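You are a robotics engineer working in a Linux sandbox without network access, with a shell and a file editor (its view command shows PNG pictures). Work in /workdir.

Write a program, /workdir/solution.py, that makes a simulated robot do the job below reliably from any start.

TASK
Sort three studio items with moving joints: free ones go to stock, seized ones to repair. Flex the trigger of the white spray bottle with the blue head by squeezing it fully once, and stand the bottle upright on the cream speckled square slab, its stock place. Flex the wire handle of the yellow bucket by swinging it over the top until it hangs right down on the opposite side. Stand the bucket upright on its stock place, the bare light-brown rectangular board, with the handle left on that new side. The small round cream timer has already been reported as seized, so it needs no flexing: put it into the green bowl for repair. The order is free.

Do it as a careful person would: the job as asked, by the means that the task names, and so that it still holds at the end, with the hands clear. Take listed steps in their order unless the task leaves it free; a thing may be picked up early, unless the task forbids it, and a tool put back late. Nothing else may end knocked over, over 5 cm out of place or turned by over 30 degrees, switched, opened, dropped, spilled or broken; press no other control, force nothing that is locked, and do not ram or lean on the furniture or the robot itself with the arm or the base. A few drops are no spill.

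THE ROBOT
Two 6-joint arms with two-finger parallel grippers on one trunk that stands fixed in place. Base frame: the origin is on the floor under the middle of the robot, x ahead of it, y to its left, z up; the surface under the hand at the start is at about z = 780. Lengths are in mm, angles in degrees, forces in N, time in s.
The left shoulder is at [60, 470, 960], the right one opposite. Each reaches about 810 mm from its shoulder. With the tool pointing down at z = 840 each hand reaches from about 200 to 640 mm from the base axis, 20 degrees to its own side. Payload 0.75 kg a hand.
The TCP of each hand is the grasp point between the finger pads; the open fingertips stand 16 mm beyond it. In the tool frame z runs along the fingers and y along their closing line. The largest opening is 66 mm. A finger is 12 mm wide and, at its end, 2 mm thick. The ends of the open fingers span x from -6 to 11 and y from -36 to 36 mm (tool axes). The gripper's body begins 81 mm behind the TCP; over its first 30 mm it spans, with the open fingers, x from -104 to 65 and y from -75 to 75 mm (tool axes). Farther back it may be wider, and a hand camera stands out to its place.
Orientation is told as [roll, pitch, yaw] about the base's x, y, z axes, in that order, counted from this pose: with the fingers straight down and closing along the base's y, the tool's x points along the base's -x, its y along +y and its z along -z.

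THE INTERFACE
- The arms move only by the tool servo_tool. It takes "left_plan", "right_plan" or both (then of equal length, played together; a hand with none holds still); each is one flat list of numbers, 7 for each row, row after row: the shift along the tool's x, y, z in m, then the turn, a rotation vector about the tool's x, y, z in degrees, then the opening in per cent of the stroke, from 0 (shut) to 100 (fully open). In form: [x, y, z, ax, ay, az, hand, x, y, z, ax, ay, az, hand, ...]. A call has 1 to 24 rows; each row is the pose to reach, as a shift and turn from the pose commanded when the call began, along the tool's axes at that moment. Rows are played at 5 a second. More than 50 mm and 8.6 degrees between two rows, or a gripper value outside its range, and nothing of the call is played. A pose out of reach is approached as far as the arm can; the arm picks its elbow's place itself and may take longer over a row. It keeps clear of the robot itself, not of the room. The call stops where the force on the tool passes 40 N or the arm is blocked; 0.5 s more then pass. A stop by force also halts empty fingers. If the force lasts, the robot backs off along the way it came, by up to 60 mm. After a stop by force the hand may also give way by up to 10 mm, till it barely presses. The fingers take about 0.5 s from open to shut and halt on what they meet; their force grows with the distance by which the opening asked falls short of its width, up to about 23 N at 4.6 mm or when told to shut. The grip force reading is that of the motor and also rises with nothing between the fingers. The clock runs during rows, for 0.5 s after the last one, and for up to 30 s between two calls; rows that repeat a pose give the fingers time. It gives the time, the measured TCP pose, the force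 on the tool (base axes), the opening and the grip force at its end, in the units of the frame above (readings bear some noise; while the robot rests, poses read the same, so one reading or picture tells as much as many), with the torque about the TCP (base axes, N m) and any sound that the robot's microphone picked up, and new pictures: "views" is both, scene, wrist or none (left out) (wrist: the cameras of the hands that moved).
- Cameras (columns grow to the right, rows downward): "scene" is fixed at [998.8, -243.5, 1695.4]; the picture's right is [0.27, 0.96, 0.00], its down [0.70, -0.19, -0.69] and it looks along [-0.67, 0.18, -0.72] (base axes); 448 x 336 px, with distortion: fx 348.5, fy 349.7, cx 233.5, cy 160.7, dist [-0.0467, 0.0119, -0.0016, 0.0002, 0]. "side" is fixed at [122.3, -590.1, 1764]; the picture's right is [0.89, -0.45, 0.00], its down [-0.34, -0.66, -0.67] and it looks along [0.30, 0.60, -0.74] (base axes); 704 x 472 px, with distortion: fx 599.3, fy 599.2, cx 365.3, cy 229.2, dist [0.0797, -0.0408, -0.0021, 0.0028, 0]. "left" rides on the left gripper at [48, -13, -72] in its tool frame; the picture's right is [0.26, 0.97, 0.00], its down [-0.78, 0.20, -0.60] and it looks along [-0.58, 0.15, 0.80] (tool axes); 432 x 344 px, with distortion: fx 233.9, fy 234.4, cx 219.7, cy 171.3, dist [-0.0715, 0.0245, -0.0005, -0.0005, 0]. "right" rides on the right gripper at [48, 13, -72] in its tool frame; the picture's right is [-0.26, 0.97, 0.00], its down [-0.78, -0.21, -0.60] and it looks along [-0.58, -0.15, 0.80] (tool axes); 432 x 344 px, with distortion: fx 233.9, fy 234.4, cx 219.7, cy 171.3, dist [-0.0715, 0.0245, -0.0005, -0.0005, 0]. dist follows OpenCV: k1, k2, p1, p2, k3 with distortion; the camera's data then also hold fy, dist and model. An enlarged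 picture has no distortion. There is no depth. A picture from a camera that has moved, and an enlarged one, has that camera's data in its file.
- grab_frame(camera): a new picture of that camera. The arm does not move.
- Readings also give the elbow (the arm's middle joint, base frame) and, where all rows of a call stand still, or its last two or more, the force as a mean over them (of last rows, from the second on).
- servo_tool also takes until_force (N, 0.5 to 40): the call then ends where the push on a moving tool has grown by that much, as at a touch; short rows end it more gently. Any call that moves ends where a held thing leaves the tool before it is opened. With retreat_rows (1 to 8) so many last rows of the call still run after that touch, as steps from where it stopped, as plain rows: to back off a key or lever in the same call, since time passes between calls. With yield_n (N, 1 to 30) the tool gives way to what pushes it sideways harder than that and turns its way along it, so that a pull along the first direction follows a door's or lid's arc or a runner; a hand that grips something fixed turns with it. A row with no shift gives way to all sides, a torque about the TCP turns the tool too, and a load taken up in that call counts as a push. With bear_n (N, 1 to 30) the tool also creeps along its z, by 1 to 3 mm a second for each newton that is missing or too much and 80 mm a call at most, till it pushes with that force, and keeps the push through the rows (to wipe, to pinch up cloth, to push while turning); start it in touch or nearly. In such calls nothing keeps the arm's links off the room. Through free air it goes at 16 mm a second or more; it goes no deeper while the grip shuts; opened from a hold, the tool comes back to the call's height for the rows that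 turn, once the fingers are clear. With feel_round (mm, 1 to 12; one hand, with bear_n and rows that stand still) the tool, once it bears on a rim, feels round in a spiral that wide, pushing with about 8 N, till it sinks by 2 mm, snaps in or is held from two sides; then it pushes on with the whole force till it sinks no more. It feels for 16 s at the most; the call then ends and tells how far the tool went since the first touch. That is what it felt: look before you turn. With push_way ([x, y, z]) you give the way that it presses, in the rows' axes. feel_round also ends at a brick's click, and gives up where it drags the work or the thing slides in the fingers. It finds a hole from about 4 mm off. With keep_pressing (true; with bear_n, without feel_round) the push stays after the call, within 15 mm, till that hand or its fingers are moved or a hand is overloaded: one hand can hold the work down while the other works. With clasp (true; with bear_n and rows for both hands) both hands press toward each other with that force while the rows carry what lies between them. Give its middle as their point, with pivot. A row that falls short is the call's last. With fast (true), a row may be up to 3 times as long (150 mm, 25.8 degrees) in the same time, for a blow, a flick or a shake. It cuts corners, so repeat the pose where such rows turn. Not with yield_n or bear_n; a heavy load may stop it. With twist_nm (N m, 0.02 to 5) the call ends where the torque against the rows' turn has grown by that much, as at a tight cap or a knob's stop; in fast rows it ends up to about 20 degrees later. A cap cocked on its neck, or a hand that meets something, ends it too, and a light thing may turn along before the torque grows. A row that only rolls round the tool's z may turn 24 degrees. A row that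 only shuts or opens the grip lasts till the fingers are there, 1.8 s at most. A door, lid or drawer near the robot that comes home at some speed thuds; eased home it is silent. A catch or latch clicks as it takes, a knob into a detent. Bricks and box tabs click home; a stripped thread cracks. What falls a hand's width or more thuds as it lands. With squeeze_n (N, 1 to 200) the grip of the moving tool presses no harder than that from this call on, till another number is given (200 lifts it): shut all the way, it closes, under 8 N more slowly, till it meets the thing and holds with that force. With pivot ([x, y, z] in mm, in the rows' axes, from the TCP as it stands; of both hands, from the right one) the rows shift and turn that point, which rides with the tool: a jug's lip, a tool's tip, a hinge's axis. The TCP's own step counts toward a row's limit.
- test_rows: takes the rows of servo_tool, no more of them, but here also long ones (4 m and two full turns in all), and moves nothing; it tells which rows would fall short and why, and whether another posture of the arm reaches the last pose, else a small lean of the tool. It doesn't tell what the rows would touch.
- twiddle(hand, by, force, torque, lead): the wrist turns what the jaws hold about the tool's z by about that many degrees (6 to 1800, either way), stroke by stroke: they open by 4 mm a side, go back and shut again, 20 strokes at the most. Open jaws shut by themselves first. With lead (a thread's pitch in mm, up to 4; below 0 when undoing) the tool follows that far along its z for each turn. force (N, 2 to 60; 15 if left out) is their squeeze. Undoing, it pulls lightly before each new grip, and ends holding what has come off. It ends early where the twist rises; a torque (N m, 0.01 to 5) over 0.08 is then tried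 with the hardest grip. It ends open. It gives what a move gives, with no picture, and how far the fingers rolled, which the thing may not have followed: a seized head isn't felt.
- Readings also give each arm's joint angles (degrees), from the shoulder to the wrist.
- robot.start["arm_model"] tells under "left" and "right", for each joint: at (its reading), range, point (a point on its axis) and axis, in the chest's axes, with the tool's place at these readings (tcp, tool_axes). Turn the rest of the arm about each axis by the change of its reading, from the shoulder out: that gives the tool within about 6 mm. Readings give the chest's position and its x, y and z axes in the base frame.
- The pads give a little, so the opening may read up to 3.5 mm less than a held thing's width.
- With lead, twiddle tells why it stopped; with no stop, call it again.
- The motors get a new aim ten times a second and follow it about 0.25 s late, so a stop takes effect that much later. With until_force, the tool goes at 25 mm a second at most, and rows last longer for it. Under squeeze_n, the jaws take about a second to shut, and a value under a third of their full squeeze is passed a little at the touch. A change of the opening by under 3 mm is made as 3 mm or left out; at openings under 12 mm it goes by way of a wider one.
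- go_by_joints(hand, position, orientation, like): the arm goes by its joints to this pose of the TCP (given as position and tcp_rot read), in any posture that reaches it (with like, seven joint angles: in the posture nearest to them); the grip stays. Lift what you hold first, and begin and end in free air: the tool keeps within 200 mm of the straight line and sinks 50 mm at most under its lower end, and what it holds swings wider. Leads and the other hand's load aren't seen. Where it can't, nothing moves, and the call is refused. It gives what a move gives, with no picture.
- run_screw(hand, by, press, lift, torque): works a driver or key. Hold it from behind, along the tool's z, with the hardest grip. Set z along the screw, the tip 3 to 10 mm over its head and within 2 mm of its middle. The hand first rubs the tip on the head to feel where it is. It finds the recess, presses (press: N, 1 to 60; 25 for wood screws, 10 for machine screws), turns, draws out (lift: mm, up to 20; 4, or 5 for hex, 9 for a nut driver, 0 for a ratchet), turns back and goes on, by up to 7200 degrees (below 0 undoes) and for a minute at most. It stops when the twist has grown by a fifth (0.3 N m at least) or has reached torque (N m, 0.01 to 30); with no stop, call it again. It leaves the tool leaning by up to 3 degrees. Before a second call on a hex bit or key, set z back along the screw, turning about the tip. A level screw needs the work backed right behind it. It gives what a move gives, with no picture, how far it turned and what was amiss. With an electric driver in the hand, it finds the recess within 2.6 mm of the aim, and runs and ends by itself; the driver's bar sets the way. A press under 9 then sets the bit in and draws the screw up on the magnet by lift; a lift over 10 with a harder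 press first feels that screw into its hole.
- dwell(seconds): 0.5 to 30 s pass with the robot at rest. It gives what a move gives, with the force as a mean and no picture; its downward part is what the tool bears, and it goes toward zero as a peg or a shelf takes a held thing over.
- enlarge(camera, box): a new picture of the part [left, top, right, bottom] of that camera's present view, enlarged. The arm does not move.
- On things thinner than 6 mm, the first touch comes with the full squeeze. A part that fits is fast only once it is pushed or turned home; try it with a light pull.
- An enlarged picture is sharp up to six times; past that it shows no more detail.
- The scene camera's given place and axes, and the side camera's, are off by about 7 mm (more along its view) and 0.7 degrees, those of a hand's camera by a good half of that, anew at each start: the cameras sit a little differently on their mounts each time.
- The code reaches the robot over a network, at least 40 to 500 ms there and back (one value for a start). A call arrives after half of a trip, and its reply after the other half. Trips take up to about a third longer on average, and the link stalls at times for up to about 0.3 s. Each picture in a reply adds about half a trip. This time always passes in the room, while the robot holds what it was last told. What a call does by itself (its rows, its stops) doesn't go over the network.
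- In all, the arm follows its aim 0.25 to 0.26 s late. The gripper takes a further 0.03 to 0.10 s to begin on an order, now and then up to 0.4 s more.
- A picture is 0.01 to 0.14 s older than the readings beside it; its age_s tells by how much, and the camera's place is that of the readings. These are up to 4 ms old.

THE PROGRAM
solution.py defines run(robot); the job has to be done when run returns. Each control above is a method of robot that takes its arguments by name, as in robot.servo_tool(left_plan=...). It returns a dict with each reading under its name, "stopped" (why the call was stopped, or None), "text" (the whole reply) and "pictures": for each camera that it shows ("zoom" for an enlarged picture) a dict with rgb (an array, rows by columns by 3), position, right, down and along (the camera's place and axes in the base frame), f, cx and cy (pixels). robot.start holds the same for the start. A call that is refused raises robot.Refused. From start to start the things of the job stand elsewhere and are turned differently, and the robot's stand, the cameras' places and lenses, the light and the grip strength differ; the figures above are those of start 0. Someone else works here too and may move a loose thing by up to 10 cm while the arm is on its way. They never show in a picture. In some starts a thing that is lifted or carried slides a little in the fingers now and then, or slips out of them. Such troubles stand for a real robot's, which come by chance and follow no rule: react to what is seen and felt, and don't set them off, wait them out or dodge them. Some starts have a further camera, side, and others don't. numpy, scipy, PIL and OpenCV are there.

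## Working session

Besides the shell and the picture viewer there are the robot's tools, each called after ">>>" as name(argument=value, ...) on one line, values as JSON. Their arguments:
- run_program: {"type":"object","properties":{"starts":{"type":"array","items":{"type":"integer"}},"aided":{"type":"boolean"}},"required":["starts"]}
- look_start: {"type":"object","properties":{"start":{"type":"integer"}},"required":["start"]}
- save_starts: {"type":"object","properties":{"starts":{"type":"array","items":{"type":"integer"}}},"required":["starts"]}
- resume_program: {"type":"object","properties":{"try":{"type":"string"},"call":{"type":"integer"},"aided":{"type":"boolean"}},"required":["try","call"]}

Start 0 reads:
time: 0.0
left_position: [300.5, 469.7, 1158.0]
left_tcp_rot: [0.1, 0.4, 0.1]
left_wrist_force: [0.0, 0.3, -1.0]
left_moment: [-0.04, -0.05, -0.02]
left_finger_gap: 66.0
left_finger_force: 0.0
left_joint angles: [0.1, -19.2, 0.0, 90.8, -0.1, 108.9, 0.1]
left_elbow: [17.1, 470.1, 1262.9]
right_position: [300.1, -470.4, 1158.5]
right_tcp_rot: [-0.1, 0.3, 0.1]
right_wrist_force: [0.6, -0.1, 0.3]
right_moment: [0.03, -0.02, -0.02]
right_finger_gap: 66.0
right_finger_force: 0.0
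right_joint angles: [-0.1, -19.3, 0.0, 90.7, -0.1, 108.9, -0.2]
right_elbow: [17.0, -470.0, 1263.1]
chest position: [0.0, -0.0, 960.1]
chest axes: [[1.0, 0.0, 0.0], [0.0, 1.0, 0.0], [0.0, 0.0, 1.0]]
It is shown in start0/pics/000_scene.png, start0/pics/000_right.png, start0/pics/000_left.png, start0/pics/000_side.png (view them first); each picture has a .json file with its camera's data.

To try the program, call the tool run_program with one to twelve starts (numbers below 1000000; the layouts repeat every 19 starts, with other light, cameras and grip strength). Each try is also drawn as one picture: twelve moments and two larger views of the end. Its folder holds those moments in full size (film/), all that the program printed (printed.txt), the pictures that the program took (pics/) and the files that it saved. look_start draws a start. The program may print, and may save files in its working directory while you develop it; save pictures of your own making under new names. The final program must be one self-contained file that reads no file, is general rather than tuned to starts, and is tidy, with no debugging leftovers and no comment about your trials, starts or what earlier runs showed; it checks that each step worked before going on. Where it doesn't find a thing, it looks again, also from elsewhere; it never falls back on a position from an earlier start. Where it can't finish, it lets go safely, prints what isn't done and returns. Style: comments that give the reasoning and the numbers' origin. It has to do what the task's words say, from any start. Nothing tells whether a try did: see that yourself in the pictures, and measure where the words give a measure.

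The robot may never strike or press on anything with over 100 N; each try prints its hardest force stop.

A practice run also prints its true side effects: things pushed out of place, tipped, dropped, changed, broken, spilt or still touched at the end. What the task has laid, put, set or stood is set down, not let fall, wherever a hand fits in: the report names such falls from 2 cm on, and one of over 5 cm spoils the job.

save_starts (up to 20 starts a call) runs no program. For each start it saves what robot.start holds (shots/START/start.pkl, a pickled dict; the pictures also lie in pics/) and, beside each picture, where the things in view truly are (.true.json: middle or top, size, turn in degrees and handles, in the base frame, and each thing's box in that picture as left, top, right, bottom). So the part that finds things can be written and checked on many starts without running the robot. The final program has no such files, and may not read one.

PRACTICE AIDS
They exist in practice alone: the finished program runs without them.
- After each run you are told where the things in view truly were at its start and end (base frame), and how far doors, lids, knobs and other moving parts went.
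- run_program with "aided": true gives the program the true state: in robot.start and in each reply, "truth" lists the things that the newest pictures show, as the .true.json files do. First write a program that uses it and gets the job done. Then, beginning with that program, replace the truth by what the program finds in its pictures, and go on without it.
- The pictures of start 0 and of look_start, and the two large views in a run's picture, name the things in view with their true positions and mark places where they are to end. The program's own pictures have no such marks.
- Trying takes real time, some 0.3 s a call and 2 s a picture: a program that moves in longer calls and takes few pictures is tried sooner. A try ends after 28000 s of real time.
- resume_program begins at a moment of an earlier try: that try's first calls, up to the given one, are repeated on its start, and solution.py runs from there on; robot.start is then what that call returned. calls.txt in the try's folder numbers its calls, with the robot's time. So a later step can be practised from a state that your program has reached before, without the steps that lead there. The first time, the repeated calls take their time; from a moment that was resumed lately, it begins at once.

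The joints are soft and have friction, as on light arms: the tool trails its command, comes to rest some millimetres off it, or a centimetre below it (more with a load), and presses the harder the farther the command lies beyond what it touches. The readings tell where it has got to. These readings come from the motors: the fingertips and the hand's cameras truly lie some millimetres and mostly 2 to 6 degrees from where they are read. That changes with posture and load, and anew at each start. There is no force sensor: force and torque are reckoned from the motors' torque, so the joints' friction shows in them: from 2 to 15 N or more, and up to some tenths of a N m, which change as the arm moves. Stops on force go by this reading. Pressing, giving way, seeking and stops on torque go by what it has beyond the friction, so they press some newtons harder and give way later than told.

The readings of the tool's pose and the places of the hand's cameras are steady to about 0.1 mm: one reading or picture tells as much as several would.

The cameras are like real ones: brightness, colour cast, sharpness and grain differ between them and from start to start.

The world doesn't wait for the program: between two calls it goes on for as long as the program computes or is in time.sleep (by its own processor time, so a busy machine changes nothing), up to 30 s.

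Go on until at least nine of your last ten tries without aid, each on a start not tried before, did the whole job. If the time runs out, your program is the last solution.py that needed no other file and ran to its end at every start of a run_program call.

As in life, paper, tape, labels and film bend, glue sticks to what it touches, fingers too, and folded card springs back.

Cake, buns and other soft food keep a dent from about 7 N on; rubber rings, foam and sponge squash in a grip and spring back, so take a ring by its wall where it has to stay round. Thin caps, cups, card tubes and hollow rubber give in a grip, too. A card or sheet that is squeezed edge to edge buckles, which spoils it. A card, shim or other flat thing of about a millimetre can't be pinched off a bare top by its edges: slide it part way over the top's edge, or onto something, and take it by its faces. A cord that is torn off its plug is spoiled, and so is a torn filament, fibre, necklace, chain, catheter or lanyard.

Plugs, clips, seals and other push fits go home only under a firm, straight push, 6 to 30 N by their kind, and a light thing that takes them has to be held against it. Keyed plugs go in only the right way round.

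```bash
cd /workdir; ls -laR . | head -50; cat start0/pics/*.json; nproc; free -g; python3 -V; pip list 2>/dev/null
```

```text
.:
total 16
drwxr-xr-x  4 agent agent 4096 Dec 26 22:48 .
drwxr-xr-x 22 root  root  4096 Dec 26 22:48 ..
drwxr-xr-x  2 agent agent 4096 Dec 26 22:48 pics
drwxr-xr-x  3 agent agent 4096 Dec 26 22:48 start0

./pics:
total 8
drwxr-xr-x 2 agent agent 4096 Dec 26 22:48 .
drwxr-xr-x 4 agent agent 4096 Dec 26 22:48 ..

./start0:
total 12
drwxr-xr-x 3 agent agent 4096 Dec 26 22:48 .
drwxr-xr-x 4 agent agent 4096 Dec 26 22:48 ..
drwxr-xr-x 2 agent agent 4096 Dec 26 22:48 pics

./start0/pics:
total 1140
drwxr-xr-x 2 agent agent   4096 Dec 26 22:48 .
drwxr-xr-x 3 agent agent   4096 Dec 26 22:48 ..
-rw-r--r-- 1 agent agent    275 Jan  1  1970 000_left.json
-rw-r--r-- 1 agent agent 201823 Jan  1  1970 000_left.png
-rw-r--r-- 1 agent agent    278 Jan  1  1970 000_right.json
-rw-r--r-- 1 agent agent 196531 Jan  1  1970 000_right.png
-rw-r--r-- 1 agent agent    275 Jan  1  1970 000_scene.json
-rw-r--r-- 1 agent agent 223467 Jan  1  1970 000_scene.png
-rw-r--r-- 1 agent agent    275 Jan  1  1970 000_side.json
-rw-r--r-- 1 agent agent 514222 Jan  1  1970 000_side.png
{"position": [252.4, 457.1, 1229.8], "right": [-0.2579, 0.9662, 0.0018], "down": [0.7792, 0.2069, 0.5915], "along": [0.5711, 0.154, -0.8063], "f": 233.9, "cx": 219.7, "cy": 171.3, "fy": 234.4, "dist": [-0.0715, 0.0245, -0.0005, -0.0005, 0], "model": "radial", "age_s": 0.049}{"position": [252.8, -457.6, 1231.4], "right": [0.2539, 0.9672, -0.0043], "down": [0.7791, -0.2019, 0.5935], "along": [0.5731, -0.154, -0.8049], "f": 233.9, "cx": 219.7, "cy": 171.3, "fy": 234.4, "dist": [-0.0715, 0.0245, -0.0005, -0.0005, 0], "model": "radial", "age_s": 0.052}{"position": [998.8, -243.5, 1695.4], "right": [0.2662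, 0.9639, 0.0], "down": [0.6951, -0.1919, -0.6928], "along": [-0.6678, 0.1844, -0.7211], "f": 348.5, "cx": 233.5, "cy": 160.7, "fy": 349.7, "dist": [-0.0467, 0.0119, -0.0016, 0.0002, 0], "model": "radial", "age_s": 0.072}{"position": [122.3, -590.1, 1764.0], "right": [0.892, -0.4521, 0.0], "down": [-0.3352, -0.6612, -0.6712], "along": [0.3035, 0.5986, -0.7413], "f": 599.3, "cx": 365.3, "cy": 229.2, "fy": 599.2, "dist": [0.0797, -0.0408, -0.0021, 0.0028, 0], "model": "radial", "age_s": 0.094}2
               total        used        free      shared  buff/cache   available
Mem:               3           0           3           0           0           3
Swap:              0           0           0
Python 3.13.15
```

View /workdir/start0/pics/000_scene.png

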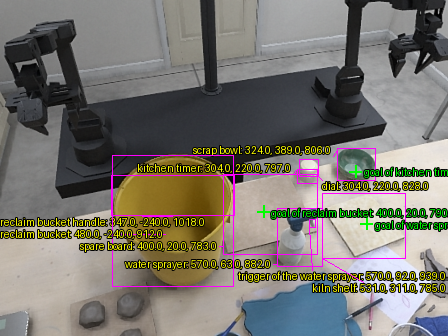

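View /workdir/start0/pics/000_side.png

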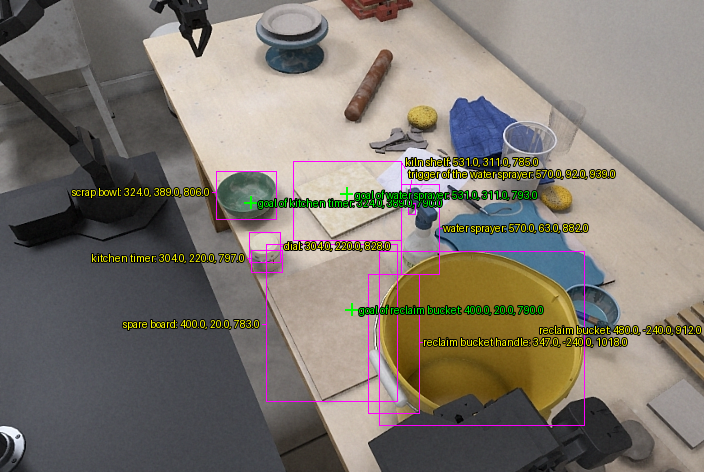

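View /workdir/start0/pics/000_left.png

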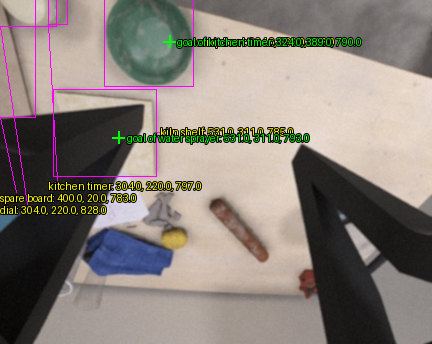

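View /workdir/start0/pics/000_right.png

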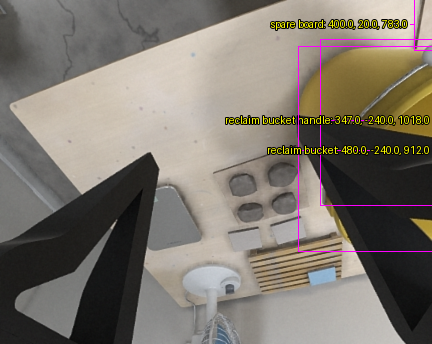

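>>> save_starts(starts=[0,1,2,3,4,5,6,7,8,9,10,11,12,13,14,15,16,17,18])

```text
shots/0: start.pkl, pics/000_scene.true.json, pics/000_right.true.json, pics/000_left.true.json, pics/000_side.true.json
shots/1: start.pkl, pics/000_scene.true.json, pics/000_right.true.json, pics/000_left.true.json, pics/000_side.true.json
shots/2: start.pkl, pics/000_scene.true.json, pics/000_right.true.json, pics/000_left.true.json, pics/000_side.true.json
shots/3: start.pkl, pics/000_scene.true.json, pics/000_right.true.json, pics/000_left.true.json, pics/000_side.true.json
shots/4: start.pkl, pics/000_scene.true.json, pics/000_right.true.json, pics/000_left.true.json, pics/000_side.true.json
shots/5: start.pkl, pics/000_scene.true.json, pics/000_right.true.json, pics/000_left.true.json, pics/000_side.true.json
shots/6: start.pkl, pics/000_scene.true.json, pics/000_right.true.json, pics/000_left.true.json, pics/000_side.true.json
shots/7: start.pkl, pics/000_scene.true.json, pics/000_right.true.json, pics/000_left.true.json, pics/000_side.true.json
shots/8: start.pkl, pics/000_scene.true.json, pics/000_right.true.json, pics/000_left.true.json, pics/000_side.true.json
shots/9: start.pkl, pics/000_scene.true.json, pics/000_right.true.json, pics/000_left.true.json, pics/000_side.true.json
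shots/10: start.pkl, pics/000_scene.true.json, pics/000_right.true.json, pics/000_left.true.json, pics/000_side.true.json
shots/11: start.pkl, pics/000_scene.true.json, pics/000_right.true.json, pics/000_left.true.json, pics/000_side.true.json
shots/12: start.pkl, pics/000_scene.true.json, pics/000_right.true.json, pics/000_left.true.json, pics/000_side.true.json
shots/13: start.pkl, pics/000_scene.true.json, pics/000_right.true.json, pics/000_left.true.json, pics/000_side.true.json
shots/14: start.pkl, pics/000_scene.true.json, pics/000_right.true.json, pics/000_left.true.json, pics/000_side.true.json
shots/15: start.pkl, pics/000_scene.true.json, pics/000_right.true.json, pics/000_left.true.json, pics/000_side.true.json
shots/16: start.pkl, pics/000_scene.true.json, pics/000_right.true.json, pics/000_left.true.json, pics/000_side.true.json
shots/17: start.pkl, pics/000_scene.true.json, pics/000_right.true.json, pics/000_left.true.json, pics/000_side.true.json
shots/18: start.pkl, pics/000_scene.true.json, pics/000_right.true.json, pics/000_left.true.json, pics/000_side.true.json
```

```bash
cd /workdir; ls -la shots/0 shots/0/pics; cat shots/0/pics/000_scene.true.json; echo; python3 -c "
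import pickle
s=pickle.load(open('shots/0/start.pkl','rb'))
for k,v in s.items():
    if k=='pictures':
        for c,p in v.items():
            print(c,{a:(b.shape if a=='rgb' else b) for a,b in p.items()})
    else: print(k,repr(v))
"; python3 -c "
import numpy, scipy, cv2, PIL; print(numpy.__version__, scipy.__version__, cv2.__version__, PIL.__version__)"; python3 -c "import matplotlib" ; python3 -c "import torch"; python3 -c "import sklearn"; python3 -c "import numba"; which gcc g++ cc
```

```text
shots/0:
total 2304
drwxr-xr-x  3 agent agent    4096 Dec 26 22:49 .
drwxr-xr-x 21 agent agent    4096 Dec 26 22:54 ..
drwxr-xr-x  2 agent agent    4096 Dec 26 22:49 pics
-rw-r--r--  1 agent agent 2345539 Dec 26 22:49 start.pkl

shots/0/pics:
total 1152
drwxr-xr-x 2 agent agent   4096 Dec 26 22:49 .
drwxr-xr-x 3 agent agent   4096 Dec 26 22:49 ..
-rw-r--r-- 1 agent agent    275 Jan  1  1970 000_left.json
-rw-r--r-- 1 agent agent 200175 Jan  1  1970 000_left.png
-rw-r--r-- 1 agent agent   1631 Jan  1  1970 000_left.true.json
-rw-r--r-- 1 agent agent    278 Jan  1  1970 000_right.json
-rw-r--r-- 1 agent agent 199102 Jan  1  1970 000_right.png
-rw-r--r-- 1 agent agent   1584 Jan  1  1970 000_right.true.json
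-rw-r--r-- 1 agent agent    275 Jan  1  1970 000_scene.json
-rw-r--r-- 1 agent agent 210089 Jan  1  1970 000_scene.png
-rw-r--r-- 1 agent agent   1762 Jan  1  1970 000_scene.true.json
-rw-r--r-- 1 agent agent    275 Jan  1  1970 000_side.json
-rw-r--r-- 1 agent agent 520506 Jan  1  1970 000_side.png
-rw-r--r-- 1 agent agent   1762 Jan  1  1970 000_side.true.json
{"time_s": 0.0, "things": [{"name": "kitchen timer", "centre": [304.0, 220.0, 797.0], "size": [62.0, 62.0, 34.0], "yaw": 9.0, "tilt": 0, "foot_top_z": [780.0, 814.0], "box": [297, 169, 317, 183]}, {"name": "scrap bowl", "centre": [324.0, 389.0, 806.0], "size": [130.0, 127.0, 51.0], "yaw": 92.0, "tilt": 0, "foot_top_z": [780.0, 831.0], "box": [337, 148, 375, 180]}, {"name": "reclaim bucket handle", "centre": [347.0, -240.0, 1018.0], "handles": [[334.0, -240.0, 1017.0]], "moves": "turns", "axis": [0.0, -1.0, 0.0], "pivot": [480.0, -240.0, 1025.0], "now": 93.0, "shut_open": [93.0, -93.0], "box": [111, 175, 234, 215]}, {"name": "trigger of the water sprayer", "centre": [570.0, 92.0, 939.0], "handles": [[570.0, 100.0, 928.0]], "moves": "turns", "axis": [-1.0, 0.0, 0.0], "pivot": [570.0, 88.0, 966.0], "now": -0.0, "shut_open": [0.0, 22.0], "box": [309, 219, 315, 227]}, {"name": "water sprayer", "centre": [570.0, 63.0, 882.0], "size": [94.0, 68.0, 204.0], "yaw": -90.0, "tilt": 0, "foot_top_z": [780.0, 984.0], "box": [277, 208, 322, 266]}, {"name": "kiln shelf", "centre": [531.0, 311.0, 785.0], "size": [180.0, 180.0, 10.0], "yaw": -85.0, "tilt": 0, "foot_top_z": [780.0, 790.0], "box": [322, 193, 405, 258]}, {"name": "reclaim bucket", "centre": [480.0, -240.0, 912.0], "size": [280.0, 276.0, 265.0], "yaw": -90.0, "tilt": 0, "foot_top_z": [780.0, 1045.0], "box": [112, 155, 233, 286]}, {"name": "spare board", "centre": [400.0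, 20.0, 783.0], "size": [280.0, 240.0, 7.0], "yaw": -90.0, "tilt": 0, "foot_top_z": [780.0, 787.0], "box": [223, 174, 317, 254]}, {"name": "dial", "centre": [304.0, 220.0, 828.0], "moves": "turns", "axis": [0.0, 0.0, -1.0], "pivot": [304.0, 220.0, 819.0], "now": 0.0, "shut_open": [0.0, 355.0], "box": [299, 159, 318, 176]}]}
stopped None
text 'time: 0.0\nleft_position: [300.5, 469.7, 1158.0]\nleft_tcp_rot: [0.1, 0.4, 0.1]\nleft_wrist_force: [0.0, 0.3, -1.0]\nleft_moment: [-0.04, -0.05, -0.02]\nleft_finger_gap: 66.0\nleft_finger_force: 0.0\nleft_joint angles: [0.1, -19.2, 0.0, 90.8, -0.1, 108.9, 0.1]\nleft_elbow: [17.1, 470.1, 1262.9]\nright_position: [300.1, -470.4, 1158.5]\nright_tcp_rot: [-0.1, 0.3, 0.1]\nright_wrist_force: [0.6, -0.1, 0.3]\nright_moment: [0.03, -0.02, -0.02]\nright_finger_gap: 66.0\nright_finger_force: 0.0\nright_joint angles: [-0.1, -19.3, 0.0, 90.7, -0.1, 108.9, -0.2]\nright_elbow: [17.0, -470.0, 1263.1]\nchest position: [0.0, -0.0, 960.1]\nchest axes: [[1.0, 0.0, 0.0], [0.0, 1.0, 0.0], [0.0, 0.0, 1.0]]'
time 0.0
left_position [300.5, 469.7, 1158.0]
left_tcp_rot [0.1, 0.4, 0.1]
left_wrist_force [0.0, 0.3, -1.0]
left_moment [-0.04, -0.05, -0.02]
left_finger_gap 66.0
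left_finger_force 0.0
left_joint angles [0.1, -19.2, 0.0, 90.8, -0.1, 108.9, 0.1]
left_elbow [17.1, 470.1, 1262.9]
right_position [300.1, -470.4, 1158.5]
right_tcp_rot [-0.1, 0.3, 0.1]
right_wrist_force [0.6, -0.1, 0.3]
right_moment [0.03, -0.02, -0.02]
right_finger_gap 66.0
right_finger_force 0.0
right_joint angles [-0.1, -19.3, 0.0, 90.7, -0.1, 108.9, -0.2]
right_elbow [17.0, -470.0, 1263.1]
chest position [0.0, -0.0, 960.1]
chest axes [[1.0, 0.0, 0.0], [0.0, 1.0, 0.0], [0.0, 0.0, 1.0]]
scene {'position': array([ 998.8, -243.5, 1695.4]), 'right': array([0.2662, 0.9639, 0.    ]), 'down': array([ 0.6951, -0.1919, -0.6928]), 'along': array([-0.6678,  0.1844, -0.7211]), 'f': 348.5, 'cx': 233.5, 'cy': 160.7, 'fy': 349.7, 'dist': array([-0.0467,  0.0119, -0.0016,  0.0002,  0.    ]), 'model': 'radial', 'age_s': 0.072, 'rgb': (336, 448, 3)}
right {'position': array([ 252.8, -457.6, 1231.4]), 'right': array([ 0.2539,  0.9672, -0.0043]), 'down': array([ 0.7791, -0.2019,  0.5935]), 'along': array([ 0.5731, -0.154 , -0.8049]), 'f': 233.9, 'cx': 219.7, 'cy': 171.3, 'fy': 234.4, 'dist': array([-0.0715,  0.0245, -0.0005, -0.0005,  0.    ]), 'model': 'radial', 'age_s': 0.052, 'rgb': (344, 432, 3)}
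left {'position': array([ 252.4,  457.1, 1229.8]), 'right': array([-0.2579,  0.9662,  0.0018]), 'down': array([0.7792, 0.2069, 0.5915]), 'along': array([ 0.5711,  0.154 , -0.8063]), 'f': 233.9, 'cx': 219.7, 'cy': 171.3, 'fy': 234.4, 'dist': array([-0.0715,  0.0245, -0.0005, -0.0005,  0.    ]), 'model': 'radial', 'age_s': 0.049, 'rgb': (344, 432, 3)}
side {'position': array([ 122.3, -590.1, 1764. ]), 'right': array([ 0.892 , -0.4521,  0.    ]), 'down': array([-0.3352, -0.6612, -0.6712]), 'along': array([ 0.3035,  0.5986, -0.7413]), 'f': 599.3, 'cx': 365.3, 'cy': 229.2, 'fy': 599.2, 'dist': array([ 0.0797, -0.0408, -0.0021,  0.0028,  0.    ]), 'model': 'radial', 'age_s': 0.094, 'rgb': (472, 704, 3)}
arm_model {'left': {'at': [0.13, -19.23, 0.0, 90.8, -0.11, 108.88, 0.11], 'range': [[-175.0, 175.0], [-104.0, 70.0], [0.0, 0.0], [2.0, 178.0], [-175.0, 175.0], [-105.0, 126.0], [-175.0, 175.0]], 'point': [[60.0, 470.0, -48.1], [60.0, 470.0, 0.0], [60.0, 470.0, 0.0], [17.4, 470.1, 302.9], [207.2, 469.7, 366.1], [302.0, 469.5, 397.7], [301.2, 469.6, 293.0]], 'axis': [[0.0, 0.0, -1.0], [0.0022, 1.0, 0.0], [0.0, 0.0, 0.0], [0.0022, 1.0, 0.0], [-0.9487, 0.0021, -0.3161], [0.0017, 1.0, 0.0017], [0.0079, -0.0018, 1.0]], 'slides': [False, False, False, False, False, False, False], 'tcp': [300.5, 469.8, 198.0], 'tool_axes': [[-1.0, -0.0011, 0.0071], [-0.0011, 1.0, 0.0018], [-0.0071, 0.0018, -1.0]]}, 'right': {'at': [-0.05, -19.27, 0.0, 90.7, -0.09, 108.93, -0.23], 'range': [[-175.0, 175.0], [-104.0, 70.0], [0.0, 0.0], [2.0, 178.0], [-175.0, 175.0], [-105.0, 126.0], [-175.0, 175.0]], 'point': [[60.0, -470.0, -48.0], [60.0, -470.0, 0.0], [60.0, -470.0, 0.0], [17.2, -470.0, 302.8], [206.8, -470.1, 366.5], [301.6, -470.2, 398.4], [301.0, -470.4, 293.6]], 'axis': [[0.0, 0.0, 1.0], [0.001, 1.0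, 0.0], [0.0, 0.0, 0.0], [0.001, 1.0, 0.0], [0.9479, -0.0009, 0.3184], [0.0015, 1.0, -0.0015], [-0.0062, -0.0015, -1.0]], 'slides': [False, False, False, False, False, False, False], 'tcp': [300.4, -470.5, 198.6], 'tool_axes': [[-1.0, -0.0018, 0.0054], [-0.0018, 1.0, -0.0015], [-0.0054, -0.0015, -1.0]]}}
2.3.5 1.16.1 4.12.0 12.3.0Traceback (most recent call last):
  File "<string>", line 1, in <module>
    import matplotlib
ModuleNotFoundError: No module named 'matplotlib'
Traceback (most recent call last):
  File "<string>", line 1, in <module>
    import torch
ModuleNotFoundError: No module named 'torch'
Traceback (most recent call last):
  File "<string>", line 1, in <module>
    import sklearn
ModuleNotFoundError: No module named 'sklearn'
Traceback (most recent call last):
  File "<string>", line 1, in <module>
    import numba
ModuleNotFoundError: No module named 'numba'
which: no gcc in (/usr/local/sbin:/usr/local/bin:/usr/sbin:/usr/bin:/sbin:/bin)
which: no g++ in (/usr/local/sbin:/usr/local/bin:/usr/sbin:/usr/bin:/sbin:/bin)
which: no cc in (/usr/local/sbin:/usr/local/bin:/usr/sbin:/usr/bin:/sbin:/bin)
```

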